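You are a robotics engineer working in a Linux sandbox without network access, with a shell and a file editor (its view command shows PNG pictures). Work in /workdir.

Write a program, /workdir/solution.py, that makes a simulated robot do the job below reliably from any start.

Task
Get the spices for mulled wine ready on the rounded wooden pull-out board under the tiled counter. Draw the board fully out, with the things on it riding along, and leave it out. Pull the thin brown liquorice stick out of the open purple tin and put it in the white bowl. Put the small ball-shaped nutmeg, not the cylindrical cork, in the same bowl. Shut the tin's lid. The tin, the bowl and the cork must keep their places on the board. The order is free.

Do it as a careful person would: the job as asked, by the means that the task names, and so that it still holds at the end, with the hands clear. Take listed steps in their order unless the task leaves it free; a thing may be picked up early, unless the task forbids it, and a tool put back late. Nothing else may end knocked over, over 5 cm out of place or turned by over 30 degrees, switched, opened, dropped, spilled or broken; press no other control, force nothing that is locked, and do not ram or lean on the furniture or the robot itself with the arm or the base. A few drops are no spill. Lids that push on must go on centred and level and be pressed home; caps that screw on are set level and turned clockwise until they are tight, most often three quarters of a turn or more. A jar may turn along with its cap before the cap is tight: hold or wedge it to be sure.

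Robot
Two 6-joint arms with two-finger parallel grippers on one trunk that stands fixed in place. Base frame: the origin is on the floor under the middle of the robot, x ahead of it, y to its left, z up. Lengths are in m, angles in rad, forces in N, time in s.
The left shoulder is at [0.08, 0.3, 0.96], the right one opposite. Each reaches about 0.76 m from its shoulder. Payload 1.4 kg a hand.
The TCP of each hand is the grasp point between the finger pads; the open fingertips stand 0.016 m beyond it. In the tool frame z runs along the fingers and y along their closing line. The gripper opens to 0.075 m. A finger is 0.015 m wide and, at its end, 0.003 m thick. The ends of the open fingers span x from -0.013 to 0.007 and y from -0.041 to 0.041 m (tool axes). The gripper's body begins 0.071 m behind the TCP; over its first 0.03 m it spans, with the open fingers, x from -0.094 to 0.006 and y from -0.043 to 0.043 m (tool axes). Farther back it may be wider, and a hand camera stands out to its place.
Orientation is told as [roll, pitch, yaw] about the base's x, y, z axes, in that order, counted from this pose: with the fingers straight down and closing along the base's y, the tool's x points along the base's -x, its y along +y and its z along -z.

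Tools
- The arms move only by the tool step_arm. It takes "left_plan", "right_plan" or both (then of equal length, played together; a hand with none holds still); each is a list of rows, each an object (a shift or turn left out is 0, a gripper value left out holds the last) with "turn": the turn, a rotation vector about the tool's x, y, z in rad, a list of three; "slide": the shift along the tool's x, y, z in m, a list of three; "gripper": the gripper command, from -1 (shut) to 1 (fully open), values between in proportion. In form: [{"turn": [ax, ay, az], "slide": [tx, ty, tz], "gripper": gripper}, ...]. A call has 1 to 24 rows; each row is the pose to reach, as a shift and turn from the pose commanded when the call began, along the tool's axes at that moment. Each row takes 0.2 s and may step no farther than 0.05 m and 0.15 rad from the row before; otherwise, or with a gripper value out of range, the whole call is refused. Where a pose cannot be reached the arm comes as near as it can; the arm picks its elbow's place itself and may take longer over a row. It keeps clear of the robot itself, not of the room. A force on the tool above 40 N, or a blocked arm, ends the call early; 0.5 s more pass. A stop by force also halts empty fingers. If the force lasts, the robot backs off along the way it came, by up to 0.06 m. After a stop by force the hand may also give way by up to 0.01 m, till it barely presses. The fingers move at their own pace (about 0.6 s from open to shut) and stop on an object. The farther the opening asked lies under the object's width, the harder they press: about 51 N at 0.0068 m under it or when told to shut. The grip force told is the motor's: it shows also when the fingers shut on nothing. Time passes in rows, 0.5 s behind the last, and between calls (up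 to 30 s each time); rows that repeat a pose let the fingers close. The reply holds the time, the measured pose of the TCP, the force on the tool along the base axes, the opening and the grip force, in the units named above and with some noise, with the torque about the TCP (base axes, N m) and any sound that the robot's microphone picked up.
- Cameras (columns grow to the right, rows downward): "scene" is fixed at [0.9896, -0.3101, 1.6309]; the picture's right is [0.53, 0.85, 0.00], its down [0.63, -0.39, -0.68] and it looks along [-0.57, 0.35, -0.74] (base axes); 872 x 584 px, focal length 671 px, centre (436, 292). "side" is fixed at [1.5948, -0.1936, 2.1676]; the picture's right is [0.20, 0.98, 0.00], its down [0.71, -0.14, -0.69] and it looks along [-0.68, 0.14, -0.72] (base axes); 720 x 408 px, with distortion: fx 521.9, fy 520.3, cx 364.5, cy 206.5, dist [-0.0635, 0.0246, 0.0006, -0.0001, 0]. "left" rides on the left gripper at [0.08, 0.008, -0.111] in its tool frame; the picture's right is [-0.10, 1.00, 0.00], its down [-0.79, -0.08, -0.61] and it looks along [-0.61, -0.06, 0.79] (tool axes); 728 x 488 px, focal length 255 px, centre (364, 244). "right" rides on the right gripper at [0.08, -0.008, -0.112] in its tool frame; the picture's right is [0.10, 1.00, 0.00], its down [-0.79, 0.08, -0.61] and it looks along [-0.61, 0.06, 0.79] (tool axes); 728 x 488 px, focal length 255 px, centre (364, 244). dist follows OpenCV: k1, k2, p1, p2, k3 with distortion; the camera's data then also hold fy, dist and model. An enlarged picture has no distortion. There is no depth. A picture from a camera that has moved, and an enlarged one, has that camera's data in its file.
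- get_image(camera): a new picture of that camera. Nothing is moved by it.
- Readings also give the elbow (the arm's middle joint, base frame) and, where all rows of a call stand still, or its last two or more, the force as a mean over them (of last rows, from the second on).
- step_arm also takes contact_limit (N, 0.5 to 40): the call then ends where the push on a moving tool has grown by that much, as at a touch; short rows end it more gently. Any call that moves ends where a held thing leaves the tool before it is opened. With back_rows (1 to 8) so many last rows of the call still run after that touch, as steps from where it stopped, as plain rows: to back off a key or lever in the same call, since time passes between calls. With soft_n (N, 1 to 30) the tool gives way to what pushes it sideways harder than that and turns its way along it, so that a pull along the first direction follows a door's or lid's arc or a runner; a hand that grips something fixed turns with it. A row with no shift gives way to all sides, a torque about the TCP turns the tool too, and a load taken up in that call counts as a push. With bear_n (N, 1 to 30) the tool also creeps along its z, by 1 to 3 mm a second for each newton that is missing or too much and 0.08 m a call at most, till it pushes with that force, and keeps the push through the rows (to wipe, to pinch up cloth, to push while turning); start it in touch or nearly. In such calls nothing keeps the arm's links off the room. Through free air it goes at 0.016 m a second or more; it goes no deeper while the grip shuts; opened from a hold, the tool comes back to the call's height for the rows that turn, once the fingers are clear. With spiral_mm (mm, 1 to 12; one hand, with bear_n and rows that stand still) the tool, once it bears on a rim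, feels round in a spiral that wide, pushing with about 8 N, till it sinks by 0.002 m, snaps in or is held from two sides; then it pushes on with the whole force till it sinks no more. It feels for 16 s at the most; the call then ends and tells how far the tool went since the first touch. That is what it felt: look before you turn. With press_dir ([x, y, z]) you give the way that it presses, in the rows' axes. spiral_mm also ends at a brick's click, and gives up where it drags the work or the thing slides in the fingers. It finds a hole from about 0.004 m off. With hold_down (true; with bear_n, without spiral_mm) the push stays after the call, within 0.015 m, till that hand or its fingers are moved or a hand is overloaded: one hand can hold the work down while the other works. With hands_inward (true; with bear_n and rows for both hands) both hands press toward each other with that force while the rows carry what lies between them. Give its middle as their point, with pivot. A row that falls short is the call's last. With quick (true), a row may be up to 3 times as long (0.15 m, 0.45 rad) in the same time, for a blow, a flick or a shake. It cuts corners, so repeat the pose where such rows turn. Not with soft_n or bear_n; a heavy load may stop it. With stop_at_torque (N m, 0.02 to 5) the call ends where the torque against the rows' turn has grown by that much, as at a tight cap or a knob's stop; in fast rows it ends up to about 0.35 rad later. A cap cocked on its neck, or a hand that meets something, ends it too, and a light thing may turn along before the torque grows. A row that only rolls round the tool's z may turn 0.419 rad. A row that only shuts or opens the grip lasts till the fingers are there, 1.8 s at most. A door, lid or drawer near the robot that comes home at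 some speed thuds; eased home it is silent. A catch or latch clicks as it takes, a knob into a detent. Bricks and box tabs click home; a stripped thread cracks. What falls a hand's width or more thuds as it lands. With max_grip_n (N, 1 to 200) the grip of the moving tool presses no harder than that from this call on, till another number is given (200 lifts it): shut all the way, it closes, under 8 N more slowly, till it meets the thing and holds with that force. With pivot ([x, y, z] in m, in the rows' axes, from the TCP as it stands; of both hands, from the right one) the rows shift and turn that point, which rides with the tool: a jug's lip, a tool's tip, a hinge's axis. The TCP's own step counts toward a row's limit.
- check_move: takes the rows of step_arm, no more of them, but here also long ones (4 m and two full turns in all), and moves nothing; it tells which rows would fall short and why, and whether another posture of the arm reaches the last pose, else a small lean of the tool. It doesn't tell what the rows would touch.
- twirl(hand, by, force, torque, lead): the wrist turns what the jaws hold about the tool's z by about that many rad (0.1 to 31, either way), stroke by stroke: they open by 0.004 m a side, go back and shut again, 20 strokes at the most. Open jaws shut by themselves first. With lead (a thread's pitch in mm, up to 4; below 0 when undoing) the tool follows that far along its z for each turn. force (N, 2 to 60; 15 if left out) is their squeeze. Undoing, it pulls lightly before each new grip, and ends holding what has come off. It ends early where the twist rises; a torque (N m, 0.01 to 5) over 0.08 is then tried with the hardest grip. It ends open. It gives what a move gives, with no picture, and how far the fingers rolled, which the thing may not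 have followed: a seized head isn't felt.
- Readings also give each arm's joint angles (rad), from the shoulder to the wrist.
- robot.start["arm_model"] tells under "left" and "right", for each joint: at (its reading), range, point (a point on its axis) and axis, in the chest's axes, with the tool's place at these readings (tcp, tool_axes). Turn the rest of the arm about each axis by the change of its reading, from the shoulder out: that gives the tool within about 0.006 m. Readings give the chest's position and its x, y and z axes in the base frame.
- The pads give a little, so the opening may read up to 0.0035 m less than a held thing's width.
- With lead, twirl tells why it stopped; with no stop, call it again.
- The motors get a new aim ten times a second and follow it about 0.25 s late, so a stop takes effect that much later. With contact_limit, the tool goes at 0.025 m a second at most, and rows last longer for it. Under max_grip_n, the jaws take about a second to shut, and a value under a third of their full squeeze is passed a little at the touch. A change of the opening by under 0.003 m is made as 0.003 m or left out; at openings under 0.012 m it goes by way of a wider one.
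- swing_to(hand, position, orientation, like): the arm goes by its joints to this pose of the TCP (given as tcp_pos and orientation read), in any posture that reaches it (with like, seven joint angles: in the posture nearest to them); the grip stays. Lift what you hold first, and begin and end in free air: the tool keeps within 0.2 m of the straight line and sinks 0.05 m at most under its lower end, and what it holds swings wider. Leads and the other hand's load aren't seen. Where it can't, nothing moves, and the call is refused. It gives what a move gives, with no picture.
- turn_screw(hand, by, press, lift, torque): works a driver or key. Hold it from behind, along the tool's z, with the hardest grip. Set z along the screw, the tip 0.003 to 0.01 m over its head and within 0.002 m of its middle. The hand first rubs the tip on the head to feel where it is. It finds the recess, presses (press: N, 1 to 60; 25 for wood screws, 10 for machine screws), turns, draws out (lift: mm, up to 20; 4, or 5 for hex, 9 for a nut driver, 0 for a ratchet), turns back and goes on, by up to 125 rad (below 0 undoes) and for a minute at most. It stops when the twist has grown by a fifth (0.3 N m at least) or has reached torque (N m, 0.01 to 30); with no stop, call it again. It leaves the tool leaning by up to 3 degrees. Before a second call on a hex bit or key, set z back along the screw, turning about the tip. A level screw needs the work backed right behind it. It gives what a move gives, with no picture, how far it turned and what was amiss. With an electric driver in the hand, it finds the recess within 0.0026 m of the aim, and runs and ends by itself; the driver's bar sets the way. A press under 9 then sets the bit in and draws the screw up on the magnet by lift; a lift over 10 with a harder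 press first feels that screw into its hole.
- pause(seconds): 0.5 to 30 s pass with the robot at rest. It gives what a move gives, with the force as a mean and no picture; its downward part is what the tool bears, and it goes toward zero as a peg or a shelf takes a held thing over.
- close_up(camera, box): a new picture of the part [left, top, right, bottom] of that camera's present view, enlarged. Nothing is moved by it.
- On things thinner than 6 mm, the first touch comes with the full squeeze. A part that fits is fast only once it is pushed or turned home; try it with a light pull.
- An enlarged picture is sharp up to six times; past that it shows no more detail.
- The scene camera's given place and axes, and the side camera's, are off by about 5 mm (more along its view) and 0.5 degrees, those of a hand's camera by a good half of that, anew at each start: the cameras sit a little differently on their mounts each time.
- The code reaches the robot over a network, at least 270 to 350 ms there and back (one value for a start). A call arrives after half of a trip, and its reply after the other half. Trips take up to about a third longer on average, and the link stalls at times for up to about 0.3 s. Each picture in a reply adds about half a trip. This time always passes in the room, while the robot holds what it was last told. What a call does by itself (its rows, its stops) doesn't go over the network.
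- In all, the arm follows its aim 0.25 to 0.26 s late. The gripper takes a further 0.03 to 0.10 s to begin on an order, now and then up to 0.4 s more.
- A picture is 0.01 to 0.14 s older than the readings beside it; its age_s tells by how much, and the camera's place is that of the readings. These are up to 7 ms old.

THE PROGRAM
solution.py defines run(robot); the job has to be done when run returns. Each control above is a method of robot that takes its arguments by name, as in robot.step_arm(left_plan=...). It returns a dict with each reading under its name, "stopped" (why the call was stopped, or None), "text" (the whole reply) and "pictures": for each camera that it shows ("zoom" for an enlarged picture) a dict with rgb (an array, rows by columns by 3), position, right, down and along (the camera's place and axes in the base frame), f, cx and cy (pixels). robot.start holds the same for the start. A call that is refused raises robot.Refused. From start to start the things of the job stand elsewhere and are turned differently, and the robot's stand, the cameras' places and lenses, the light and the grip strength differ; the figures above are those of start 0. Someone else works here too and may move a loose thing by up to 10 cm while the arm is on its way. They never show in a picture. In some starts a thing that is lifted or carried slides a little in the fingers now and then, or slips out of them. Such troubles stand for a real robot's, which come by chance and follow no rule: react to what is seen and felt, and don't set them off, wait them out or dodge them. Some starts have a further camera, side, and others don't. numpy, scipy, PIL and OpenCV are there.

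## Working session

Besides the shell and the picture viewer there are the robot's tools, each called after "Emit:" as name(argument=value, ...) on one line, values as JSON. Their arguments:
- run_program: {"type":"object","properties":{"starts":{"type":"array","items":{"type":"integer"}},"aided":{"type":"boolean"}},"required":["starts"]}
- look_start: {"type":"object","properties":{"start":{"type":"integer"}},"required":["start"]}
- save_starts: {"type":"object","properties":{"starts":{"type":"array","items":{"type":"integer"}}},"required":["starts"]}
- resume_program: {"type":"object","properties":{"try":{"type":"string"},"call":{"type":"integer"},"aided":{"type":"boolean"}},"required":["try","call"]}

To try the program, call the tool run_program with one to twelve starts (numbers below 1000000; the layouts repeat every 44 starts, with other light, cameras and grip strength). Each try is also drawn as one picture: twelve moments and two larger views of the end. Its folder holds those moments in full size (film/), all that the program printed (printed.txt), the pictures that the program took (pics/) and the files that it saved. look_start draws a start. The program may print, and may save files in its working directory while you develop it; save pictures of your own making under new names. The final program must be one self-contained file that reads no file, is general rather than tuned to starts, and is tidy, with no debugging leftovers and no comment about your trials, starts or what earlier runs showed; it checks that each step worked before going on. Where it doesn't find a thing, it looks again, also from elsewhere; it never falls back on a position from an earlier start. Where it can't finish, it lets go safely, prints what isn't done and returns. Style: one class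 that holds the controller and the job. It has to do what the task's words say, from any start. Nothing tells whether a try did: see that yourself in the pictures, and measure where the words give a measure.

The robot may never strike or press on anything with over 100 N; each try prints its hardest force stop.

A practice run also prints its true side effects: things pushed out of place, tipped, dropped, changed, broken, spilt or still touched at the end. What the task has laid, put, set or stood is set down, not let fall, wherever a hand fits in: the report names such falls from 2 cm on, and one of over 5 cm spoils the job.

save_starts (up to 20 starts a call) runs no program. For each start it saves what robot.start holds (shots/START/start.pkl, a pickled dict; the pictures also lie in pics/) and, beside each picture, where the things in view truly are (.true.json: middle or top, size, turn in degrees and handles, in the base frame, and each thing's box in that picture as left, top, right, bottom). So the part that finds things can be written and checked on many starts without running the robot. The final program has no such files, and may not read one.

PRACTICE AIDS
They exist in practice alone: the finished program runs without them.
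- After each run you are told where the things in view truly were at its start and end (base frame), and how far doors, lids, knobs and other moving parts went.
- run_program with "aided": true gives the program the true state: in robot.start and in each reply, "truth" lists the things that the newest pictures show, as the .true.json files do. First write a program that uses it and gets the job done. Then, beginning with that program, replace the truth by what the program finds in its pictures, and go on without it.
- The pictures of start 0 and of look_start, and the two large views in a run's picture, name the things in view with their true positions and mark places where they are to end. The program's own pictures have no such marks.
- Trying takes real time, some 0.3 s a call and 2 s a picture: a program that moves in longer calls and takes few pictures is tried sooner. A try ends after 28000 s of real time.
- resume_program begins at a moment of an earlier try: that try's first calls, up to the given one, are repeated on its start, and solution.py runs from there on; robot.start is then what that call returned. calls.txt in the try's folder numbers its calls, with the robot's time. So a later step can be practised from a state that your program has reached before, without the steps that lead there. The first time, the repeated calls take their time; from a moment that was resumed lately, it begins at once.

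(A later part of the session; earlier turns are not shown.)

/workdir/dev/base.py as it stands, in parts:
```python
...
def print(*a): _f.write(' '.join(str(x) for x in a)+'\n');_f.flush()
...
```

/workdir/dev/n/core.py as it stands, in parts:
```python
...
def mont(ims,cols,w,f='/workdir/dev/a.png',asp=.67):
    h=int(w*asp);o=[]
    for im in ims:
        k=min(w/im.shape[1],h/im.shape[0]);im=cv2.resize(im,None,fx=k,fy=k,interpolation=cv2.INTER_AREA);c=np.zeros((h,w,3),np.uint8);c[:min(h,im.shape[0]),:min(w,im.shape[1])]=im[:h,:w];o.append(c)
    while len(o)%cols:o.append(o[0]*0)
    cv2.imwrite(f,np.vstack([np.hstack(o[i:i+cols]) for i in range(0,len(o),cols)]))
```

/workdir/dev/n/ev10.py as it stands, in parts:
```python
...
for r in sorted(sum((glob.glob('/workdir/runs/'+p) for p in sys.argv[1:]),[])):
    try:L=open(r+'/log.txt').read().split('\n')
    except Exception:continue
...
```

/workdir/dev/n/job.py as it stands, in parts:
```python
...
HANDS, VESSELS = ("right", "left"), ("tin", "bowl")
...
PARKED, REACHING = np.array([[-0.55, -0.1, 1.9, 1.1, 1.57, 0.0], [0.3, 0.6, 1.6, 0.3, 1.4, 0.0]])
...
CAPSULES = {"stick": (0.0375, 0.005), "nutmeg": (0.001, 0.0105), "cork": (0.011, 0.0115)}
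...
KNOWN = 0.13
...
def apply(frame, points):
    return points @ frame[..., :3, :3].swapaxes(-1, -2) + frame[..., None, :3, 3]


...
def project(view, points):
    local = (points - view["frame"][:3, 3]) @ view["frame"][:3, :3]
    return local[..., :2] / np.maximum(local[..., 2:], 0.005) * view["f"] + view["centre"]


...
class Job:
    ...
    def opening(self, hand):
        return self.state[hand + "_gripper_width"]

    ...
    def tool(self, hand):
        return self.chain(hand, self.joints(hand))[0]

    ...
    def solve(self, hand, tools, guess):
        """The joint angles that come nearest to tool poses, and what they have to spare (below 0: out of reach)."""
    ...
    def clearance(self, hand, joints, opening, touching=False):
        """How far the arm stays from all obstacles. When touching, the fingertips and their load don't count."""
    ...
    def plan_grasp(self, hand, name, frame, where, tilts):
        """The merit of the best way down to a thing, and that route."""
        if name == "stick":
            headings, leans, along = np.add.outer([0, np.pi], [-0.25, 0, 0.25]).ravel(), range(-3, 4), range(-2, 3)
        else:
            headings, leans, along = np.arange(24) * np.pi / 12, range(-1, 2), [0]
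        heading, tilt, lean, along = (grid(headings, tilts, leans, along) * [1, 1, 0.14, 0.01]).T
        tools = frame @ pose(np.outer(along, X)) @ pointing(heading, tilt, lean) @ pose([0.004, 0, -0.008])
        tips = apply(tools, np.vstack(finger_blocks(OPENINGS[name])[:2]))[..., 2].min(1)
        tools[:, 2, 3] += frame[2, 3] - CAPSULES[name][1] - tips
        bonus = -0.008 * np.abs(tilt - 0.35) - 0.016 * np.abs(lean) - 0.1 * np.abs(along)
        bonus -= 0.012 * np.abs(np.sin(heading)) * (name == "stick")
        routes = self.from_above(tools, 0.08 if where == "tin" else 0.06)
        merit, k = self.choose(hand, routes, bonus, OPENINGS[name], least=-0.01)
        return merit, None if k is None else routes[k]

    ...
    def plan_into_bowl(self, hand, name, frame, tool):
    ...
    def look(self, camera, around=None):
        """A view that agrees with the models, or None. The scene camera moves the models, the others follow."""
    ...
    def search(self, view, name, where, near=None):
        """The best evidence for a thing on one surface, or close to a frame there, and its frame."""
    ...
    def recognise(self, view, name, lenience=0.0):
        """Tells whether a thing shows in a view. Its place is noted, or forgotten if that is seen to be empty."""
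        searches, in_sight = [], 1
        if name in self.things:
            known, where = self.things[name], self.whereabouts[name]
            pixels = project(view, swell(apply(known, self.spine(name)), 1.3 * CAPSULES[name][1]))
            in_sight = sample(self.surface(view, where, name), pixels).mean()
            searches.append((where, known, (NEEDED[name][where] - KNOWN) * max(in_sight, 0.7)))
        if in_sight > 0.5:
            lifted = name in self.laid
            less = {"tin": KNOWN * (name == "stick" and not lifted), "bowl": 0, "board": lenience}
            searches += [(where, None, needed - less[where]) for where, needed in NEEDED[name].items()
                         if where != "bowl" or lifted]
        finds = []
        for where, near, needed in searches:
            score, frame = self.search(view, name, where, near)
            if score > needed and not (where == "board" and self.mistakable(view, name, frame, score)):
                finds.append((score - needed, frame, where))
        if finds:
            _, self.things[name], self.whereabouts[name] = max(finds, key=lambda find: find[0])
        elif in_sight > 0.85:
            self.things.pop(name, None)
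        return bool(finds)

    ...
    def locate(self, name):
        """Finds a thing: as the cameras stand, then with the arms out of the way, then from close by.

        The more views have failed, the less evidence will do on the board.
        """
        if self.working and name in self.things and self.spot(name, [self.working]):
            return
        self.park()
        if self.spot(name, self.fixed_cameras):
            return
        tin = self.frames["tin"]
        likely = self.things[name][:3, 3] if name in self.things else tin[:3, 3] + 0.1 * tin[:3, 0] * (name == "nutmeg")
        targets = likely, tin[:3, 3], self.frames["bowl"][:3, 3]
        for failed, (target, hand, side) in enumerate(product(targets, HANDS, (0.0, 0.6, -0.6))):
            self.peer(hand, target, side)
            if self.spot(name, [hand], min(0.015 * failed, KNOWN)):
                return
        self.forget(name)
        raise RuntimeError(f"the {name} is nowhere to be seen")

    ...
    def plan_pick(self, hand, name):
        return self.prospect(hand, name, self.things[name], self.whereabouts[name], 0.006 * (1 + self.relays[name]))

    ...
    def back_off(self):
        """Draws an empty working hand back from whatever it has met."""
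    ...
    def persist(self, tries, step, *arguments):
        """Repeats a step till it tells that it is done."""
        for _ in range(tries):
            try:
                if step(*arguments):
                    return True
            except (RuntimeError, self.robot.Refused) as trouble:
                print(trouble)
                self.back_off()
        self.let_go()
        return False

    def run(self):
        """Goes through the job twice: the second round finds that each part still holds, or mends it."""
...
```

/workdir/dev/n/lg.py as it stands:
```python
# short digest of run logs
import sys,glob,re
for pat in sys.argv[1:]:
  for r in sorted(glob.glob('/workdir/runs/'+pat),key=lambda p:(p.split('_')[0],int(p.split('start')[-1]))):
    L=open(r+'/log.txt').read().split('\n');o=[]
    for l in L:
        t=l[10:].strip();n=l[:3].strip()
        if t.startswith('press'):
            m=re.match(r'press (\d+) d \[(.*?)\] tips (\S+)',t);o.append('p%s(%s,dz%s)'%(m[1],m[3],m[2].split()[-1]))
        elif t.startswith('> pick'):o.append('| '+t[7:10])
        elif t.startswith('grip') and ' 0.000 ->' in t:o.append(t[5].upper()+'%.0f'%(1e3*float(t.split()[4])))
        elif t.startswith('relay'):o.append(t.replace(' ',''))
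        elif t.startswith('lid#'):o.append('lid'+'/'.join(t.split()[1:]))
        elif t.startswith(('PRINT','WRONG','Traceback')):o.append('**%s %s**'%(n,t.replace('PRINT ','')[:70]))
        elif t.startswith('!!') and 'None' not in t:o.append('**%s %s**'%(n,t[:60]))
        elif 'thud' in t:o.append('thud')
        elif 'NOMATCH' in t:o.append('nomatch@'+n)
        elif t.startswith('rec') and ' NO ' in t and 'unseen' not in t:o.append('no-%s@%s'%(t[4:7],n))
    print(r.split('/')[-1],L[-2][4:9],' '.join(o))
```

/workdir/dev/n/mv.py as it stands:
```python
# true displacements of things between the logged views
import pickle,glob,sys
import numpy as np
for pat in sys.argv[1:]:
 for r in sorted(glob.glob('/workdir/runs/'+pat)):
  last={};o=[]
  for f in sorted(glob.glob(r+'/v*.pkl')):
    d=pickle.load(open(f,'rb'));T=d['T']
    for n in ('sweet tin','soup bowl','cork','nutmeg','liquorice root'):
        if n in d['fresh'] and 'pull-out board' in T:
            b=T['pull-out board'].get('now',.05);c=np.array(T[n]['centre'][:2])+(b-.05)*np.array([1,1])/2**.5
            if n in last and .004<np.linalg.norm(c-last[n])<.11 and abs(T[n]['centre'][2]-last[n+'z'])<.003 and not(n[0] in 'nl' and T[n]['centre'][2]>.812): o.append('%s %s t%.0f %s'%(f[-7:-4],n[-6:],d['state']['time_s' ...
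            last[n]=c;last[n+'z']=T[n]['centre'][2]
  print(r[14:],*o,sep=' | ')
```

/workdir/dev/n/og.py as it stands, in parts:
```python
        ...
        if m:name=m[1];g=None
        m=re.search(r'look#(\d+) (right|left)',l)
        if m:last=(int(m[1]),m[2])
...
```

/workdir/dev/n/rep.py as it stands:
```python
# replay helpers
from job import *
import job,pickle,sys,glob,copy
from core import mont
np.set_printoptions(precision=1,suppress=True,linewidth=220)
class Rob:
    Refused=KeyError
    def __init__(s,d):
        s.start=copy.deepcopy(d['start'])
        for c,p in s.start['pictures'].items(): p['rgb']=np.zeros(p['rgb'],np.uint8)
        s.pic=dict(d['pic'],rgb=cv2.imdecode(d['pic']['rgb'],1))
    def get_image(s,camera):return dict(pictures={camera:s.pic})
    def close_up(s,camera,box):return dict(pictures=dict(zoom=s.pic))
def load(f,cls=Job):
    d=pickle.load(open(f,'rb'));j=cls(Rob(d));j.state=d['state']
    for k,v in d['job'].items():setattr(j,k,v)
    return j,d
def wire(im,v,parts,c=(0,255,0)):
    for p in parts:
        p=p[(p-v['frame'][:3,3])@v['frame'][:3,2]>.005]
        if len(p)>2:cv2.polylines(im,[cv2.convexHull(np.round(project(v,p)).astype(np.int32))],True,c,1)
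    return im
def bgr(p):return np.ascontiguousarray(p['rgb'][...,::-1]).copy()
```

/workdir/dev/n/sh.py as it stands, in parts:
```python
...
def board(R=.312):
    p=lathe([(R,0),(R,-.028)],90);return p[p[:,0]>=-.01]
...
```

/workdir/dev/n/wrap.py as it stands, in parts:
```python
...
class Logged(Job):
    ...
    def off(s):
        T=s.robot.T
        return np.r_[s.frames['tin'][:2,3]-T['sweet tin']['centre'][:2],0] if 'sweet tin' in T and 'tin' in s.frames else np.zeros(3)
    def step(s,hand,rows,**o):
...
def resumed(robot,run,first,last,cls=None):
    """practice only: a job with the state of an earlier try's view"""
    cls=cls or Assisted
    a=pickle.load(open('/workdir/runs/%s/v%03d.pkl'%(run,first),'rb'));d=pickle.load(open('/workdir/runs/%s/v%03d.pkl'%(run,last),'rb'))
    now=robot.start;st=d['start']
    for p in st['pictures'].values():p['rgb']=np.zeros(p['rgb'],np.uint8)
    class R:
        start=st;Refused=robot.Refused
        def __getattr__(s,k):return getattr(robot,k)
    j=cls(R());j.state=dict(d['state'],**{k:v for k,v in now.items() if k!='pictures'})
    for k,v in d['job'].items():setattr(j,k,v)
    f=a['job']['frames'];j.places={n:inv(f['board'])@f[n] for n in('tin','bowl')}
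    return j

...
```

```bash
cd /workdir/dev/n; export OMP_NUM_THREADS=1 OPENBLAS_NUM_THREADS=1; cat > w1.py <<'E'
from rep import *
import re
ims=[];R=[]
for run in sorted(glob.glob('/workdir/runs/06[01]_*')+glob.glob('/workdir/runs/059_*')):
    L=open(run+'/log.txt').read().split('\n');held=False
    for i,l in enumerate(L):
        if '> pick nutmeg' in l: held=True
        m=re.search(r'look#(\d+) (right|left)',l)
        if held and m and 'scene' in L[i-1] and 'look#' in L[i-1]:
            j,d=load(run+'/v%03d.pkl'%int(m[1]))
            if not j.held: continue
            held=False
            h=d['camera'];v=j.look(h);t=j.tool(h)
            T=d['T'];off=np.r_[j.frames['tin'][:2,3]-T['sweet tin']['centre'][:2],0]
            p=apply(inv(t),(np.array(T['nutmeg']['centre'])+off)[None])[0]
            c=project(v,apply(t,np.array([[-.004,0,.008]])))[0];im=bgr(j.robot.pic)
            x,y=int(c[0]),int(c[1]);cr=cv2.resize(im[y-45:y+45,x-45:x+45],None,fx=2.7,fy=2.7,interpolation=cv2.INTER_CUBIC)
            cv2.circle(cr,(121,121),2,(0,255,0),-1)
            cv2.putText(cr,run.split('/')[-1].replace('start','')+' %.1f'%(j.opening(h)*1e3),(2,16),0,.55,(0,255,255),1);ims.append(cr)
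            print(run[-12:],h,p*1e3,(j.held[1][:3,3]*1e3),'nutmeg' in d['fresh']);R.append(p)
print(np.mean(R,0)*1e3,np.std(R,0)*1e3)
mont(ims[:36],6,243)
E
python3 w1.py
```

```text
059_start114 right [-0.3  2.2  7.4] [-2.8 -0.4 11. ] True
059_start120 right [-2.9 -2.4  7.8] [-2.8 -0.4 11. ] True
059_start121 left [-7.1  1.  11.8] [-2.8 -0.4 11. ] True
059_start121 right [-1.7  3.1  9.8] [-2.  -0.4 11. ] True
059_start123 left [-0.2  8.6  8.8] [-2.8  0.4 11. ] True
059_start129 right [-1.9  0.3 10.4] [-2.8 -0.4 11. ] True
/059_start43 right [-2.3 -3.2  8.9] [-4.1  0.   7.8] True
/059_start78 right [-3.1 -0.5  7.3] [-2.8 -0.4 11. ] True
/059_start79 right [-2.  -1.2  8.4] [-2.8 -0.4 11. ] True
/059_start80 right [2.5 1.  7.7] [-2.8 -0.4 11. ] True
/059_start82 right [-1.3 -0.2  8.7] [-2.8 -0.4 11. ] True
/059_start84 right [-4.5  1.3  9.4] [-2.8 -0.4 11. ] True
/059_start85 right [2.5 1.6 5.5] [-2.8 -0.4 11. ] True
060_start121 right [-0.8  1.1 11.1] [-2.3 -0.4 11.1] True
060_start122 right [ 4.1  3.1 11.4] [-2.8 -0.4 11. ] True
060_start123 left [-4.9 -2.5  9.8] [-3.3 -0.4 10.7] True
060_start124 right [-0.   0.8  7. ] [-2.8 -0.4 11. ] True
060_start125 right [-5.7  0.4 16.7] [-2.8 -0.4 11. ] True
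060_start126 right [-3.9 -5.2  9.1] [-2.8 -0.4 11. ] True
060_start127 right [ 2.  -3.9  7. ] [-2.8 -0.4 11. ] True
060_start128 right [-2.4 -2.5 10.3] [-2.8 -0.4 11. ] True
060_start130 right [-2.   2.5  8.5] [-2.8 -0.4 11. ] True
/060_start18 right [-3.8  0.2  5.1] [-4.1 -0.   7.8] True
/060_start43 right [ 0.5  0.  11.2] [-2.3 -0.4 11.1] True
/060_start83 right [ 1.5 -1.3  8.4] [-2.8 -0.4 11. ] True
061_start135 right [-117.2  226.7  179.3] [-0.6  0.  13.1] True
061_start141 right [-3.6  1.1  4.8] [-4.1  0.   7.8] True
061_start144 right [-3.2 -0.9  9.1] [-2.8 -0.4 11. ] True
061_start149 right [-2.9  1.8  8.2] [-2.8 -0.4 11. ] True
061_start156 right [1.9 4.9 5.1] [-3.9  0.   8.3] True
061_start162 right [-1.8  2.8 11.1] [-2.8  0.4 11. ] True
061_start167 right [-0.5  0.1  6. ] [-2.3  0.4 11.1] True
061_start171 right [-0.5  1.  13.2] [-2.8 -0.4 11. ] True
061_start173 right [-1.4 -0.6 10.6] [-2.8 -0.4 11. ] True
061_start174 right [-2.5  3.7 10.7] [-2.8 -0.4 11. ] True
/061_start18 right [-6.3 -3.4  8.9] [-4.1  0.   7.8] True
061_start203 right [-2.4  0.5  9.6] [-2.8 -0.4 11. ] True
[-4.8  6.5 13.6] [18.9 36.8 27.7]
```

View /workdir/dev/a.png

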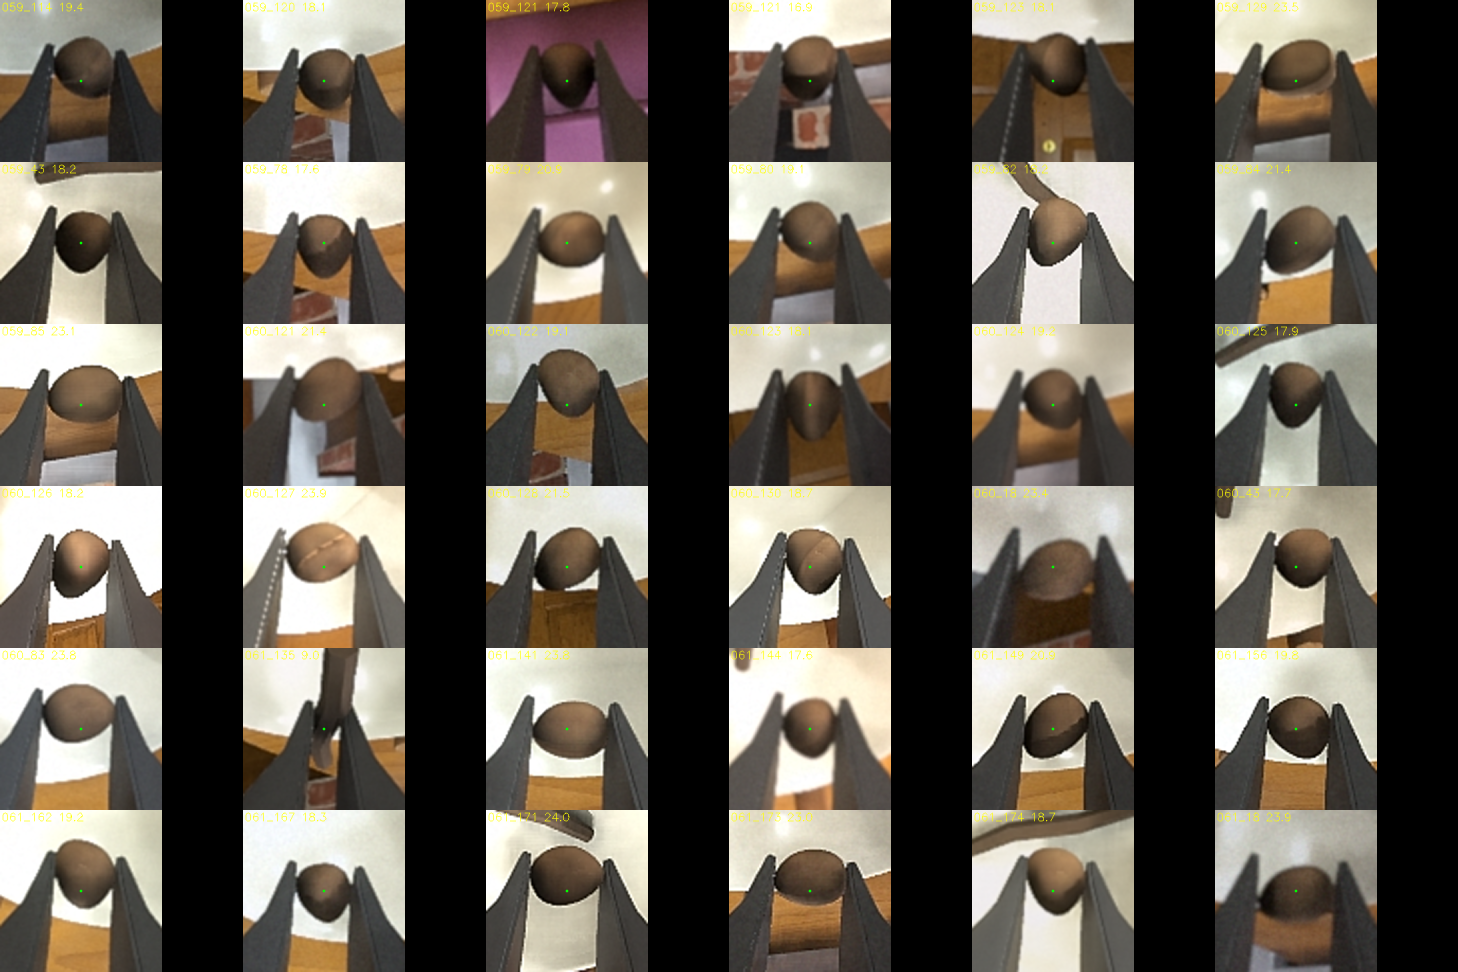

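```bash
cd /workdir; cat > solution.py <<'E'
import numpy as np, cv2
def run(robot):
    for k in range(3):
        o=robot.get_image(camera='right');p=o['pictures']['right']
        cv2.imwrite('held%d.png'%k,p['rgb'][...,::-1])
        for _ in range(3):
            o=robot.pause(seconds=1.5);print(o['time_s'],o['right_gripper_width'],o['right_grasp_force'],o['stopped'])
E
```

```text
(no output)
```

Emit:
resume_program(try="061_start135", call=128, aided=true)

```text
start 135: the program ran to its end; ended at 242 s after 12 calls; force stops 0; side effects: nutmeg is still touched; picture: runs/062_start135/film.png
truly, at the start (base frame, m): pull-out board middle [0.905, 0.179, 0.786], slid to 0.05 (shut 0.0, open 0.2); liquorice root middle [0.704, 0.138, 0.809], turned -45.0 degrees; soup bowl middle [0.77, -0.084, 0.83], turned 51.0 degrees; nutmeg middle [0.646, 0.064, 0.809], turned -57.0 degrees; sweet tin lid middle [0.652, 0.087, 0.918], turned to 110.0 degrees (shut 0.0, open 110.0); sweet tin middle [0.707, 0.141, 0.832], turned 135.0 degrees
truly, at the end (base frame, m): pull-out board middle [0.799, 0.073, 0.786], slid to 0.2 (shut 0.0, open 0.2); liquorice root middle [0.51, -0.1, 0.805], turned -45.0 degrees; soup bowl middle [0.664, -0.19, 0.83], turned 50.0 degrees; nutmeg middle [0.536, -0.048, 0.874], turned -66.0 degrees; sweet tin lid middle [0.605, 0.037, 0.868], turned to -0.0 degrees (shut 0.0, open 110.0); sweet tin middle [0.604, 0.037, 0.832], turned 135.0 degrees; cork middle [0.792, -0.127, 0.821], turned -45.0 degrees; spark button middle [0.297, 0.841, 0.916], slid to -0.0 (shut 0.0, open 0.004)
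truly, parts that move: pull-out board slides from 0 (shut) to 200 (open) mm: 50 at the start, 50 to 200 on the way, 200 at the end; sweet tin lid turns from 0 (shut) to 110 (open) degrees: 110 at the start, -0 to 110 on the way, -0 at the end; spark button slides from 0 (shut) to 4 (open) mm: -0 at the start, -0 to -0 on the way, -0 at the end
222.1 0.0223 22.7 None
224.4 0.0223 22.7 None
226.8 0.0223 23.2 None
229.6 0.0223 22.9 None
231.9 0.0223 22.9 None
234.2 0.0223 22.6 None
237.1 0.0223 22.4 None
239.4 0.0223 22.9 None
241.7 0.0223 22.9 None
```

```bash
cd /workdir/runs/062_start135; ls; python3 -c "
import cv2
im=cv2.imread('held0.png');cv2.imwrite('/workdir/dev/a.png',cv2.resize(im[140:300,280:450],None,fx=4,fy=4,interpolation=cv2.INTER_CUBIC))"
```

```text
calls.txt
film
film.png
held0.png
held1.png
held2.png
pics
printed.txt
solution.py
```

View /workdir/dev/a.png

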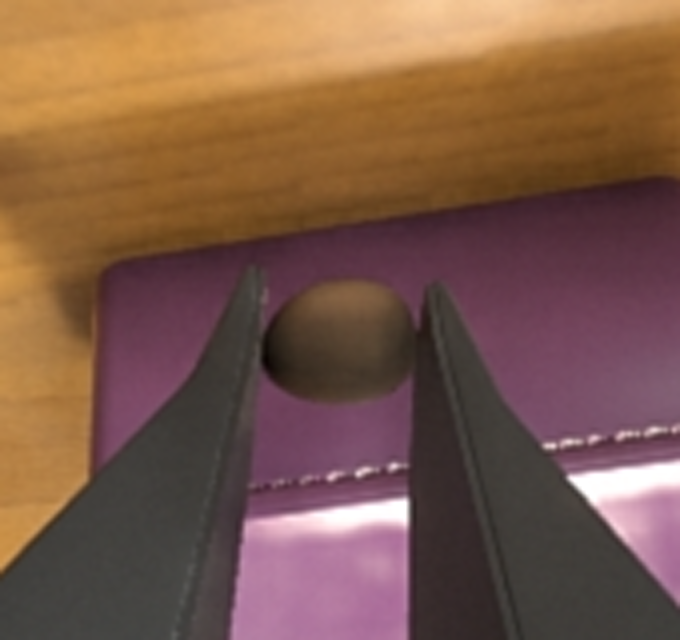

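```bash
cd /workdir; cat > solution.py <<'E'
import numpy as np, cv2
def run(robot):
    print(robot.start['text'][:900])
    o=robot.get_image(camera='right');p=o['pictures']['right']
    cv2.imwrite('held0.png',p['rgb'][...,::-1])
    o=robot.pause(seconds=3);print(o['time_s'],o['right_gripper_width'],o['right_grasp_force'],o['stopped'])
E
```

```text
(no output)
```

Emit:
resume_program(try="061_start135", call=130, aided=true)

```text
start 135: the program ran to its end; ended at 231 s after 2 calls; force stops 0; side effects: nutmeg is still touched; picture: runs/063_start135/film.png
truly, at the start (base frame, m): pull-out board middle [0.905, 0.179, 0.786], slid to 0.05 (shut 0.0, open 0.2); liquorice root middle [0.704, 0.138, 0.809], turned -45.0 degrees; soup bowl middle [0.77, -0.084, 0.83], turned 51.0 degrees; nutmeg middle [0.646, 0.064, 0.809], turned -57.0 degrees; sweet tin lid middle [0.652, 0.087, 0.918], turned to 110.0 degrees (shut 0.0, open 110.0); sweet tin middle [0.707, 0.141, 0.832], turned 135.0 degrees
truly, at the end (base frame, m): pull-out board middle [0.799, 0.073, 0.786], slid to 0.2 (shut 0.0, open 0.2); liquorice root middle [0.51, -0.1, 0.805], turned -45.0 degrees; soup bowl middle [0.664, -0.19, 0.83], turned 50.0 degrees; nutmeg middle [0.617, -0.155, 0.952], turned -103.0 degrees; sweet tin lid middle [0.605, 0.037, 0.868], turned to -0.0 degrees (shut 0.0, open 110.0); cork middle [0.792, -0.127, 0.821], turned -45.0 degrees; sweet tin middle [0.604, 0.037, 0.832], turned 135.0 degrees; spark button middle [0.297, 0.841, 0.916], slid to -0.0 (shut 0.0, open 0.004)
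truly, parts that move: pull-out board slides from 0 (shut) to 200 (open) mm: 50 at the start, 50 to 200 on the way, 200 at the end; sweet tin lid turns from 0 (shut) to 110 (open) degrees: 110 at the start, -0 to 110 on the way, -0 at the end; spark button slides from 0 (shut) to 4 (open) mm: -0 at the start, -0 to -0 on the way, -0 at the end
time_s: 226.1
left_tcp_pos: [0.2783, 0.4349, 0.9816]
left_orientation: [-0.007, -0.234, 0.557]
left_force: [0.3, -0.3, -0.7]
left_torque: [-0.01, -0.04, 0.06]
left_gripper_width: 0.0229
left_grasp_force: 0.0
left_joint angles: [-0.559, -0.108, 0.0, 1.906, 1.108, 1.564, -0.003]
left_elbow: [0.053, 0.2951, 1.222]
right_tcp_pos: [0.6032, -0.1543, 0.9643]
right_orientation: [0.307, -0.656, -0.218]
right_force: [-0.1, 0.8, 0.0]
right_torque: [0.01, -0.07, -0.01]
right_gripper_width: 0.0223
right_grasp_force: 23.1
right_joint angles: [0.229, 0.67, 0.0, 1.117, 0.639, 1.55, 0.349]
right_elbow: [0.239, -0.258, 1.167]
right joints allow a turn about the tool's z of: [1.745, -2.443]
chest position: [-0.0002, 0.0001, 0.96]
chest axes: [[1.0, 0.0, 0.0], [0.0, 1.0, 0.0], [0.0, 0.0, 1.0]]
230.4 0.0223 23.0 None
```

```bash
cd /workdir/dev/n; cat > w2.py <<'E'
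import glob,re,pickle,numpy as np
rows=[]
for run in sorted(glob.glob('/workdir/runs/0[2-6]*_start*')):
    try:L=open(run+'/log.txt').read().split('\n')
    except: continue
    if any('PRINT DROP' in l for l in L):continue
    st=None
    for l in L:
        if '> pick nutmeg' in l: st='p';tilt=None
        elif '> pick stick' in l: st=None
        m=re.search(r'plan (\w+) nutmeg \w+ \S+ tilt (\d+)',l)
        if m and st=='p':tilt=int(m[2])
        m=re.search(r'grip (\w+) (\S+) -> (\S+)',l)
        if m and st=='p' and float(m[2])==0: st='h';o=float(m[3])
        elif 'left the tool' in l and st=='h': rows.append((o,-1,tilt,run[-12:]));st=None
        elif m and st=='h': rows.append((o,float(m[3])-.014,tilt,run[-12:]));st=None
rows.sort()
print(len(rows))
print(' '.join('%.1f>%.1f'%(a*1e3,b*1e3) for a,b,*_ in rows))
import collections;print(collections.Counter(r[2] for r in rows))
print([r for r in rows if r[1]<0 or abs(r[0]-r[1])>.0009])
E
python3 w2.py
```

```text
133
16.9>17.0 17.4>17.3 17.6>17.6 17.7>17.6 17.7>17.6 17.7>17.7 17.7>18.0 17.8>17.7 17.8>17.8 17.8>17.8 17.8>17.8 17.8>17.9 17.8>17.9 17.9>17.9 17.9>17.9 17.9>17.9 17.9>18.2 18.0>17.9 18.0>18.1 18.1>18.1 18.1>18.1 18.1>18.2 18.2>18.0 18.2>18.1 18.2>18.2 18.2>18.2 18.3>18.2 18.4>18.3 18.5>18.0 18.5>18.3 18.5>18.6 18.6>18.4 18.7>18.6 18.7>18.8 18.8>18.8 19.0>18.8 19.0>18.9 19.1>19.0 19.1>19.1 19.1>19.2 19.1>19.3 19.2>18.9 19.2>19.1 19.2>19.3 19.2>19.4 19.4>19.1 19.4>19.1 19.4>19.3 19.4>19.5 19.5>19.6 19.6>18.1 19.6>19.7 19.7>19.6 19.8>19.7 19.8>19.8 19.8>19.9 19.9>17.5 19.9>17.9 20.0>17.6 20.0>19.7 20.0>19.7 20.0>19.8 20.0>19.9 20.9>21.0 21.0>-1000.0 21.0>21.0 21.1>20.7 21.1>21.3 21.3>21.4 21.4>20.9 21.4>21.2 21.5>21.4 21.5>21.4 21.5>21.5 21.8>21.6 21.8>21.7 21.8>21.9 21.9>21.9 21.9>21.9 21.9>21.9 22.4>22.5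 22.5>22.3 22.5>22.4 22.6>22.3 22.6>22.4 22.8>22.6 22.8>22.9 23.0>21.8 23.0>22.9 23.0>23.0 23.0>23.0 23.1>23.0 23.1>23.0 23.2>-1000.0 23.3>23.4 23.4>22.2 23.4>23.1 23.4>23.4 23.4>23.4 23.4>23.4 23.5>23.4 23.5>23.4 23.5>23.6 23.6>23.2 23.7>23.6 23.7>23.7 23.7>23.7 23.8>23.6 23.8>23.7 23.8>23.7 23.8>23.8 23.8>23.8 23.8>23.8 23.8>23.8 23.8>23.9 23.9>23.6 23.9>23.7 23.9>23.8 23.9>23.8 23.9>24.0 23.9>24.0 23.9>24.0 23.9>24.0 24.0>23.8 24.0>23.9 24.0>24.1 24.0>24.1 24.0>24.1 24.1>23.8 24.1>24.1 24.1>24.2 24.1>24.2 24.2>24.2
Counter({22: 89, 21: 26, 29: 8, 28: 7, 16: 2, 35: 1})
[(0.0196, 0.018099999999999998, 22, '/034_start64'), (0.0199, 0.0175, 22, '045_start100'), (0.0199, 0.0179, 22, '052_start152'), (0.02, 0.017600000000000005, 22, '/059_start78'), (0.021, -1, 22, '045_start108'), (0.023, 0.0218, 22, '/025_start31'), (0.0232, -1, 22, '061_start135'), (0.0234, 0.022200000000000004, 28, '052_start116')]
```

```bash
cd /workdir/dev/n; cat > w3.py <<'E'
import glob,re,numpy as np,collections
S=collections.defaultdict(list)
for run in sorted(glob.glob('/workdir/runs/0[3-6]*_start*')):
    try:L=open(run+'/log.txt').read().split('\n')
    except: continue
    for i,l in enumerate(L):
        m=re.search(r'rec (stick|nutmeg) (\w+) .*bow:(\S+)',l)
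        if m and not run.endswith('061_start18'):
            k=[x for x in L[max(0,i-3):i] if 'look#' in x][-1].split()
            S[m[1],m[2]].append((float(m[3]),run[-12:],k[2],k[3]))
for k,v in sorted(S.items()):
    v.sort();print(k,len(v),np.percentile([x[0] for x in v],[0,5,25,50,75,95,100]).round(2))
    print('   ',v[:6] if k[1]=='bowl' else v[-10:])
E
python3 w3.py
```

```text
('nutmeg', 'NO') 81 [-0.31 -0.3  -0.19  0.    0.    0.12  0.13]
    [(0.08, '051_start108', 'look#37', 'scene'), (0.11, '061_start135', 'look#69', 'scene'), (0.12, '034_start115', 'look#22', 'right'), (0.12, '061_start135', 'look#101', 'scene'), (0.12, '061_start135', 'look#64', 'scene'), (0.12, '061_start135', 'look#74', 'scene'), (0.12, '061_start135', 'look#81', 'scene'), (0.12, '061_start135', 'look#86', 'scene'), (0.13, '061_start135', 'look#91', 'scene'), (0.13, '061_start135', 'look#96', 'scene')]
('nutmeg', 'board') 138 [-0.25  0.    0.    0.    0.    0.05  0.09]
    [(0.05, '051_start108', 'look#29', 'right'), (0.05, '051_start108', 'look#31', 'right'), (0.05, '051_start108', 'look#39', 'right'), (0.05, '051_start108', 'look#57', 'right'), (0.05, '051_start108', 'look#61', 'right'), (0.06, '051_start108', 'look#21', 'right'), (0.07, '051_start108', 'look#79', 'scene'), (0.09, '051_start108', 'look#59', 'right'), (0.09, '051_start108', 'look#65', 'right'), (0.09, '051_start108', 'look#77', 'right')]
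('nutmeg', 'bowl') 202 [0.15 0.28 0.38 0.5  0.57 0.6  0.6 ]
    [(0.15, '/059_start84', 'look#27', 'right'), (0.23, '/045_start99', 'look#30', 'right'), (0.23, '052_start113', 'look#41', 'scene'), (0.23, '059_start123', 'look#28', 'left'), (0.25, '045_start109', 'look#37', 'scene'), (0.25, '052_start118', 'look#25', 'left')]
('stick', 'NO') 20 [-0.15 -0.13 -0.08 -0.02  0.    0.11  0.15]
    [(-0.01, '/059_start79', 'look#38', 'left'), (0.0, '/044_start97', 'look#36', 'right'), (0.0, '/044_start97', 'look#37', 'right'), (0.0, '060_start130', 'look#35', 'right'), (0.0, '060_start130', 'look#36', 'right'), (0.0, '061_start141', 'look#34', 'left'), (0.01, '052_start106', 'look#35', 'right'), (0.1, '052_start119', 'look#32', 'right'), (0.11, '/034_start75', 'look#30', 'right'), (0.15, '/059_start80', 'look#34', 'right')]
('stick', 'board') 392 [-0.23 -0.13 -0.02  0.    0.    0.    0.19]
    [(0.03, '/059_start80', 'look#31', 'right'), (0.03, '059_start121', 'look#81', 'scene'), (0.04, '059_start123', 'look#33', 'scene'), (0.05, '/030_start61', 'look#165', 'left'), (0.05, '052_start112', 'look#34', 'left'), (0.06, '060_start121', 'look#33', 'scene'), (0.08, '/030_start44', 'look#28', 'left'), (0.1, '045_start102', 'look#34', 'left'), (0.11, '052_start114', 'look#18', 'left'), (0.19, '059_start114', 'look#17', 'left')]
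('stick', 'bowl') 334 [0.14 0.23 0.36 0.43 0.49 0.55 0.59]
    [(0.14, '059_start120', 'look#35', 'right'), (0.15, '/034_start65', 'look#32', 'right'), (0.15, '/058_start77', 'look#35', 'right'), (0.15, '060_start124', 'look#34', 'right'), (0.15, '061_start173', 'look#40', 'right'), (0.17, '/059_start85', 'look#40', 'right')]
('stick', 'tin') 5 [-0.35 -0.34 -0.29 -0.22 -0.08 -0.02  0.  ]
    [(-0.35, '/030_start47', 'look#12', 'scene'), (-0.29, '/030_start47', 'look#15', 'scene'), (-0.22, '/030_start52', 'look#13', 'scene'), (-0.08, '/030_start56', 'look#11', 'scene'), (0.0, '/030_start56', 'look#13', 'left')]
```

```bash
cd /workdir/runs; for f in 0[3-6]*_start*/printed.txt; do n=$(grep -v -e "^Done" -e "^cameras" -e "^Not done" $f | sort | uniq -c | sort -rn | head -1); c=$(echo $n | awk '{print $1+0}'); if [ "$c" -ge 2 ]; then echo $f $n '|' $(tail -1 $f); fi; done | cut -c1-200; cat /workdir/dev/n/ev16.py
```

```text
030_start55/printed.txt 16 the right camera doesn't make out the tin | Not done: lid shut; nutmeg in the bowl
030_start61/printed.txt 15 the nutmeg is nowhere to be seen | Not done: nutmeg in the bowl
059_start123/printed.txt 15 no hand can get at the stick | Not done: stick in the bowl; stick set down there, not let fall
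061_start135/printed.txt 15 no hand can get at the nutmeg | Not done: nutmeg in the bowl; nutmeg set down there, not let fall
061_start18/printed.txt 23 the stick is nowhere to be seen | Not done: stick in the bowl
# plays the planner through on the models alone: picks and relays till the stick is in the bowl
from rep import *
import time,job_v14
def sim(j,old):
    o=[];nut=j.things.get('nutmeg')
    for k in range(5):
        if old:h=j.hand_for('stick');m,ro=j.plan_grasp(h,'stick',j.things['stick'],j.whereabouts['stick'])
        else:
            P={h:j.plan_pick(h,'stick') for h in HANDS};h=max(HANDS,key=lambda a:P[a][0]);m,ro=P[h]
        gap=j.clearance(h,j.solve(h,ro,REACHING)[0],.026,True).min()
        fr=j.things.pop('stick');o.append('%s t%.0f g%.0f'%(h[0].upper(),np.degrees(np.arccos(-ro[-1][2,2])),gap*1e3))
        b=j.plan_into_bowl(h,'stick',fr,ro[-1])[0]
        if b>(-.006 if h=='right' else 0):return o+['bowl %.0f'%(b*1e3)]
        m,_,j.things['stick']=j.plan_relay(h,'stick',fr,ro[-1]);j.relays['stick']+=1;j.whereabouts['stick']='board';o.append('>%.0f'%(m*1e3))
        j.lid=0.;j.things['nutmeg']=j.frames['bowl']@pose([0,0,.013])
    return o+['STUCK']
seen=set()
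for pat in sys.argv[1:]:
  for r in sorted(glob.glob('/workdir/runs/'+pat))[::-1]:
    n=int(r.split('start')[1])%44
    if n in seen:continue
    for f in sorted(glob.glob(r+'/v*.pkl')):
        d=pickle.load(open(f,'rb'));J=d['job']
        if 'hover' in d['caller'] and 'stick' in J['things'] and J['whereabouts']['stick']=='tin':break
    else:continue
    seen.add(n);o=[]
    for c in(job_v14.Job,Job):
        j,e=load(f,c);t=time.time();o.append(' '.join(sim(j,c is not Job))+' (%.0fs)'%(time.time()-t))
    print(n,r[14:],*o,sep=' | ',flush=True)
```

```bash
cd /workdir/dev/n; export OMP_NUM_THREADS=1 OPENBLAS_NUM_THREADS=1; python3 - <<'E'
s=open('job.py').read()
def rep(a,b):
    global s
    assert s.count(a)==1,a
    s=s.replace(a,b)
rep("""        bonus = -0.008 * np.abs(tilt - 0.35) - 0.016 * np.abs(lean) - 0.1 * np.abs(along)
""","""        bonus = -0.008 * np.abs(tilt - 0.35) - 3.2 * CAPSULES[name][1] * np.abs(lean) - 0.1 * np.abs(along)
""")
rep('''        """The merit of the best way down to a thing, and that route."""
''','''        """The merit of the best way down to a thing, and that route. A lean makes the grip shallower."""
''')
rep("""            less = {"tin": KNOWN * (name == "stick" and not lifted), "bowl": 0, "board": lenience}
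""","""            less = {"tin": KNOWN * (name == "stick" and not lifted), "board": lenience,
                    "bowl": KNOWN if self.laid.get(name) == "bowl" else lenience}
""")
rep("The more views have failed, the less evidence will do on the board.","The more views have failed, the less evidence will do.")
rep('''        """Repeats a step till it tells that it is done."""
        for _ in range(tries):
''','''        """Repeats a step till it tells that it is done, or has met the same trouble three times."""
        troubles = []
        for _ in range(tries):
''')
rep('''                print(trouble)
                self.back_off()
''','''                print(trouble)
                self.back_off()
                troubles.append(str(trouble))
                if troubles.count(str(trouble)) == 3:
                    break
''')
open('job.py','w').write(s)
E
cat > w4.py <<'E'
from rep import *
import job_v15
for r in sorted(glob.glob('/workdir/runs/06[01]_*')):
    for f in sorted(glob.glob(r+'/v*.pkl')):
        d=pickle.load(open(f,'rb'));J=d['job']
        if 'hover' in d['caller'] and 'nutmeg' in J['things'] and J['lid']==0 and J['whereabouts']['nutmeg']=='board':break
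    else:continue
    o=[]
    for c in(job_v15.Job,Job):
        j,e=load(f,c);h=d['camera'] if d['camera'] in HANDS else j.working;m,ro=j.plan_pick(h,'nutmeg')
        if ro is None:o.append('none');continue
        gap=j.clearance(h,j.solve(h,ro,REACHING)[0],.046,True).min();t=ro[-1]
        o.append('%s m%.0f tilt %.0f lean %.0f gap %.0f at %s bowl %.0f'%(h,m*1e3,np.degrees(np.arccos(-t[2,2])),np.degrees(np.arcsin(t[2,1])),gap*1e3,(inv(t)@j.things['nutmeg'])[:3,3]*1e3,1e3*j.plan_into_bowl(h,'nutmeg',j.things['nutmeg'],t)[0]))
    print(r[14:],*o,sep=' | ',flush=True)
E
python3 w4.py
```

```text
060_start121 | right m11 tilt 29 lean 7 gap 15 at [-2.3 -0.4 11.1] bowl 11 | right m11 tilt 34 lean 0 gap 12 at [-3.7  0.   8.5] bowl 13
060_start122 | right m13 tilt 22 lean 7 gap 15 at [-2.8 -0.4 11. ] bowl 11 | right m12 tilt 21 lean 0 gap 12 at [-4.1  0.   7.8] bowl 10
060_start123 | left m12 tilt 16 lean 8 gap 15 at [-3.3 -0.4 10.7] bowl 7 | left m11 tilt 34 lean 0 gap 12 at [-3.7  0.   8.5] bowl 8
060_start124 | right m13 tilt 22 lean 7 gap 15 at [-2.8 -0.4 11. ] bowl 12 | right m12 tilt 21 lean 0 gap 12 at [-4.1  0.   7.8] bowl 13
060_start125 | right m13 tilt 22 lean 7 gap 15 at [-2.8 -0.4 11. ] bowl 7 | right m12 tilt 21 lean 0 gap 12 at [-4.1  0.   7.8] bowl 10
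060_start126 | right m13 tilt 22 lean 7 gap 15 at [-2.8 -0.4 11. ] bowl 8 | right m11 tilt 28 lean 0 gap 12 at [-3.9 -0.   8.3] bowl 7
060_start127 | right m13 tilt 22 lean 7 gap 15 at [-2.8 -0.4 11. ] bowl 14 | right m12 tilt 21 lean 0 gap 12 at [-4.1  0.   7.8] bowl 15
060_start128 | right m13 tilt 22 lean 7 gap 15 at [-2.8 -0.4 11. ] bowl 8 | right m12 tilt 21 lean 0 gap 12 at [-4.1 -0.   7.8] bowl 10
060_start130 | right m13 tilt 22 lean 7 gap 15 at [-2.8 -0.4 11. ] bowl 14 | right m12 tilt 21 lean 0 gap 12 at [-4.1  0.   7.8] bowl 15
060_start18 | right m11 tilt 28 lean 0 gap 12 at [-3.9 -0.   8.3] bowl 11 | right m11 tilt 28 lean 0 gap 12 at [-3.9 -0.   8.3] bowl 11
060_start43 | right m12 tilt 29 lean 7 gap 15 at [-2.3 -0.4 11.1] bowl 8 | right m11 tilt 28 lean 0 gap 12 at [-3.9  0.   8.3] bowl 9
060_start83 | right m13 tilt 22 lean 7 gap 15 at [-2.8 -0.4 11. ] bowl 14 | right m12 tilt 21 lean 0 gap 12 at [-4.1  0.   7.8] bowl 15
061_start135 | right m13 tilt 22 lean 7 gap 15 at [-2.8 -0.4 11. ] bowl 7 | right m12 tilt 21 lean 0 gap 12 at [-4.1  0.   7.8] bowl 8
061_start141 | right m12 tilt 21 lean 0 gap 12 at [-4.1  0.   7.8] bowl 15 | right m12 tilt 21 lean 0 gap 12 at [-4.1  0.   7.8] bowl 15
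061_start144 | right m13 tilt 22 lean 7 gap 15 at [-2.8 -0.4 11. ] bowl 8 | right m12 tilt 21 lean 0 gap 12 at [-4.1 -0.   7.8] bowl 9
061_start149 | right m13 tilt 22 lean 7 gap 15 at [-2.8 -0.4 11. ] bowl 14 | right m12 tilt 21 lean 0 gap 12 at [-4.1  0.   7.8] bowl 15
061_start156 | right m11 tilt 28 lean 0 gap 12 at [-3.9  0.   8.3] bowl 15 | right m11 tilt 28 lean 0 gap 12 at [-3.9  0.   8.3] bowl 15
061_start162 | right m13 tilt 22 lean -7 gap 15 at [-2.8  0.4 11. ] bowl 14 | right m11 tilt 28 lean 0 gap 12 at [-3.9  0.   8.3] bowl 14
061_start167 | right m12 tilt 29 lean -7 gap 15 at [-2.3  0.4 11.1] bowl 14 | right m10 tilt 34 lean 0 gap 12 at [-3.7  0.   8.5] bowl 14
061_start171 | right m13 tilt 22 lean 7 gap 15 at [-2.8 -0.4 11. ] bowl 11 | right m12 tilt 21 lean 0 gap 12 at [-4.1  0.   7.8] bowl 12
061_start173 | right m13 tilt 22 lean 7 gap 15 at [-2.8 -0.4 11. ] bowl 13 | right m12 tilt 21 lean 0 gap 12 at [-4.1  0.   7.8] bowl 12
061_start174 | right m13 tilt 22 lean 7 gap 15 at [-2.8 -0.4 11. ] bowl 10 | right m12 tilt 21 lean 0 gap 12 at [-4.1  0.   7.8] bowl 11
061_start18 | right m12 tilt 29 lean 7 gap 15 at [-2.3 -0.4 11.1] bowl 9 | right m11 tilt 28 lean 0 gap 12 at [-3.9  0.   8.3] bowl 11
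061_start203 | right m13 tilt 22 lean 7 gap 15 at [-2.8 -0.4 11. ] bowl 10 | right m12 tilt 21 lean 0 gap 12 at [-4.1  0.   7.8] bowl 11
```

```bash
cd /workdir/dev/n; export OMP_NUM_THREADS=1 OPENBLAS_NUM_THREADS=1; cat > w5.py <<'E'
from rep import *
for k in(36,37,38,39,51,52):
    j,d=load('/workdir/runs/061_start18/v%03d.pkl'%k);j.laid={'stick':'bowl','nutmeg':'bowl'}
    v=j.look(d['camera'],d['around']);r=j.recognise(v,'stick');print(k,d['camera'],r,r and j.whereabouts['stick'],r and (j.things['stick'][:3,3]*1e3))
E
python3 w5.py; awk 'length>120' job.py; python3 -m pyflakes job.py 2>&1 | head; cp job.py job_v16.py; cp job.py /workdir/solution.py; python3 lg.py '061_*' | cut -c1-250 | head -60; python3 mv.py '061_*' 2>&1 | head -20
```

```text
36 right False False False
37 scene True bowl [ 654.5 -295.6  823.9]
38 side True bowl [ 656.  -299.3  823.8]
39 right False False False
51 right False False False
52 right False False False
python3.13: No module named pyflakes
061_start18  3756 no-nut@9 R33 | sti p2(803.8,dz0.3) L9 relay14 lid110/110.0 R0 thud p3(870.1,dz-7.) lid0/-0.0 | nut p2(798.4,dz-7.7) R24 no-sti@140 | sti p2(800.9,dz-6.7) R9 no-sti@173 no-sti@176 no-sti@177 no-sti@181 no-sti@183 no-sti@186 no-sti@19
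061_start135 822.2 R30 | sti p2(804.8,dz-1.2) L9 relay14 lid110/110.0 R0 thud p3(870.1,dz-1.4) lid0/-0.0 | nut p2(797.0,dz-5.9) R23 **130 !! right stopped in row 3 (right hand): the held thing left ** **130 the right arm was stopped: stopped in row 3
061_start141 285.9 R30 | sti p2(800.4,dz-9.9) L9 relay12 lid110/110.0 R0 thud p3(867.6,dz-3.8) lid0/-0.0 | nut p2(794.6,dz-16.) R24 no-sti@137 | sti p2(797.8,dz-6.7) L9 no-sti@166 lid0/-0.0 **177 Done.**
061_start144 248.0 R30 | sti p2(803.3,dz-5.1) L9 no-sti@88 lid110/110.0 R0 thud p3(872.4,dz-1.9) lid0/-0.0 | nut p2(799.1,dz-3.8) R18 lid0/-0.0 **151 Done.**
061_start149 384.3 no-nut@9 no-nut@10 R30 | sti p2(803.9,dz-5.8) L9 relay12 lid110/110.0 R0 thud p3(870.8,dz-3.4) lid0/-0.0 | nut p2(796.9,dz-10.5) R21 no-sti@134 | sti p2(798.7,dz-11.3) L9 relay-3 | sti p2(797.4,dz-6.9) R0 **181 the right hand doesn
061_start156 343.1 R28 | sti p2(801.3,dz-8.1) L9 relay11 lid110/109.9 R0 thud p3(874.0,dz-1.3) lid0/-0.0 | nut p2(799.2,dz-8.4) R20 no-sti@134 | sti p2(795.2,dz-14.9) L9 relay13 | sti p2(798.6,dz-8.3) R9 lid0/-0.0 **208 Done.**
061_start162 372.6 R30 | sti p2(802.7,dz-9.) L9 relay10 lid110/110.0 R0 thud p3(873.2,dz-0.8) lid0/-0.0 | nut p2(798.8,dz-10.3) R19 no-sti@135 | sti p2(799.2,dz-7.2) L9 relay9 | sti p2(799.6,dz-5.7) R9 lid0/-0.0 **216 Done.**
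061_start167 338.2 R30 | sti p2(801.5,dz-6.8) L9 relay12 lid110/110.0 R0 thud p3(869.5,dz-4.6) lid0/-0.0 | nut p2(795.0,dz-13.4) R18 no-sti@135 | sti p2(797.5,dz-10.2) L0 **155 the left hand doesn't hold the stick** | sti p2(798.7,dz-9.6) L9 lid0/-0.
061_start171 267.2 R29 | sti p2(802.1,dz-7.6) L9 lid110/110.0 R0 thud p3(872.0,dz-1.7) lid0/-0.0 | nut p2(801.6,dz-3.) R24 lid0/-0.0 **160 Done.**
061_start173 356.4 no-nut@9 R29 | sti p2(801.0,dz-9.9) L9 relay10 lid110/110.0 R0 thud p3(875.5,dz-0.8) lid0/-0.0 | nut p2(802.1,dz-4.) R23 no-sti@135 | sti p2(798.1,dz-12.1) L9 relay13 | sti p2(804.3,dz-2.4) R9 lid0/-0.0 **210 Done.**
061_start174 244.6 R31 | sti p2(803.0,dz-7.9) L9 lid110/110.0 R0 thud p3(876.2,dz-1.6) lid0/-0.0 | nut p2(799.0,dz-6.1) R19 lid0/-0.0 **151 Done.**
061_start203 297.8 R30 | sti no-sti@67 p2(803.6,dz-1.8) L9 relay20 lid110/110.0 R0 thud p3(870.7,dz-2.8) lid0/-0.0 | nut p2(798.6,dz-8.9) R24 no-sti@136 | sti p2(797.9,dz-9.8) R9 lid0/-0.0 **178 Done.**
061_start135 | 055 e root t451 [  5. -53.]
061_start141
061_start144 | 018 p bowl t139 [-10.  11.]
061_start149 | 040 e root t325 [60. 66.]
061_start156
061_start162 | 031 e root t254 [-13. -49.]
061_start167 | 032 e root t275 [ 22. -68.]
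061_start171
061_start173 | 017 et tin t122 [ 4. -1.]
061_start174
061_start18 | 017 et tin t139 [-3.  4.]
061_start203
```

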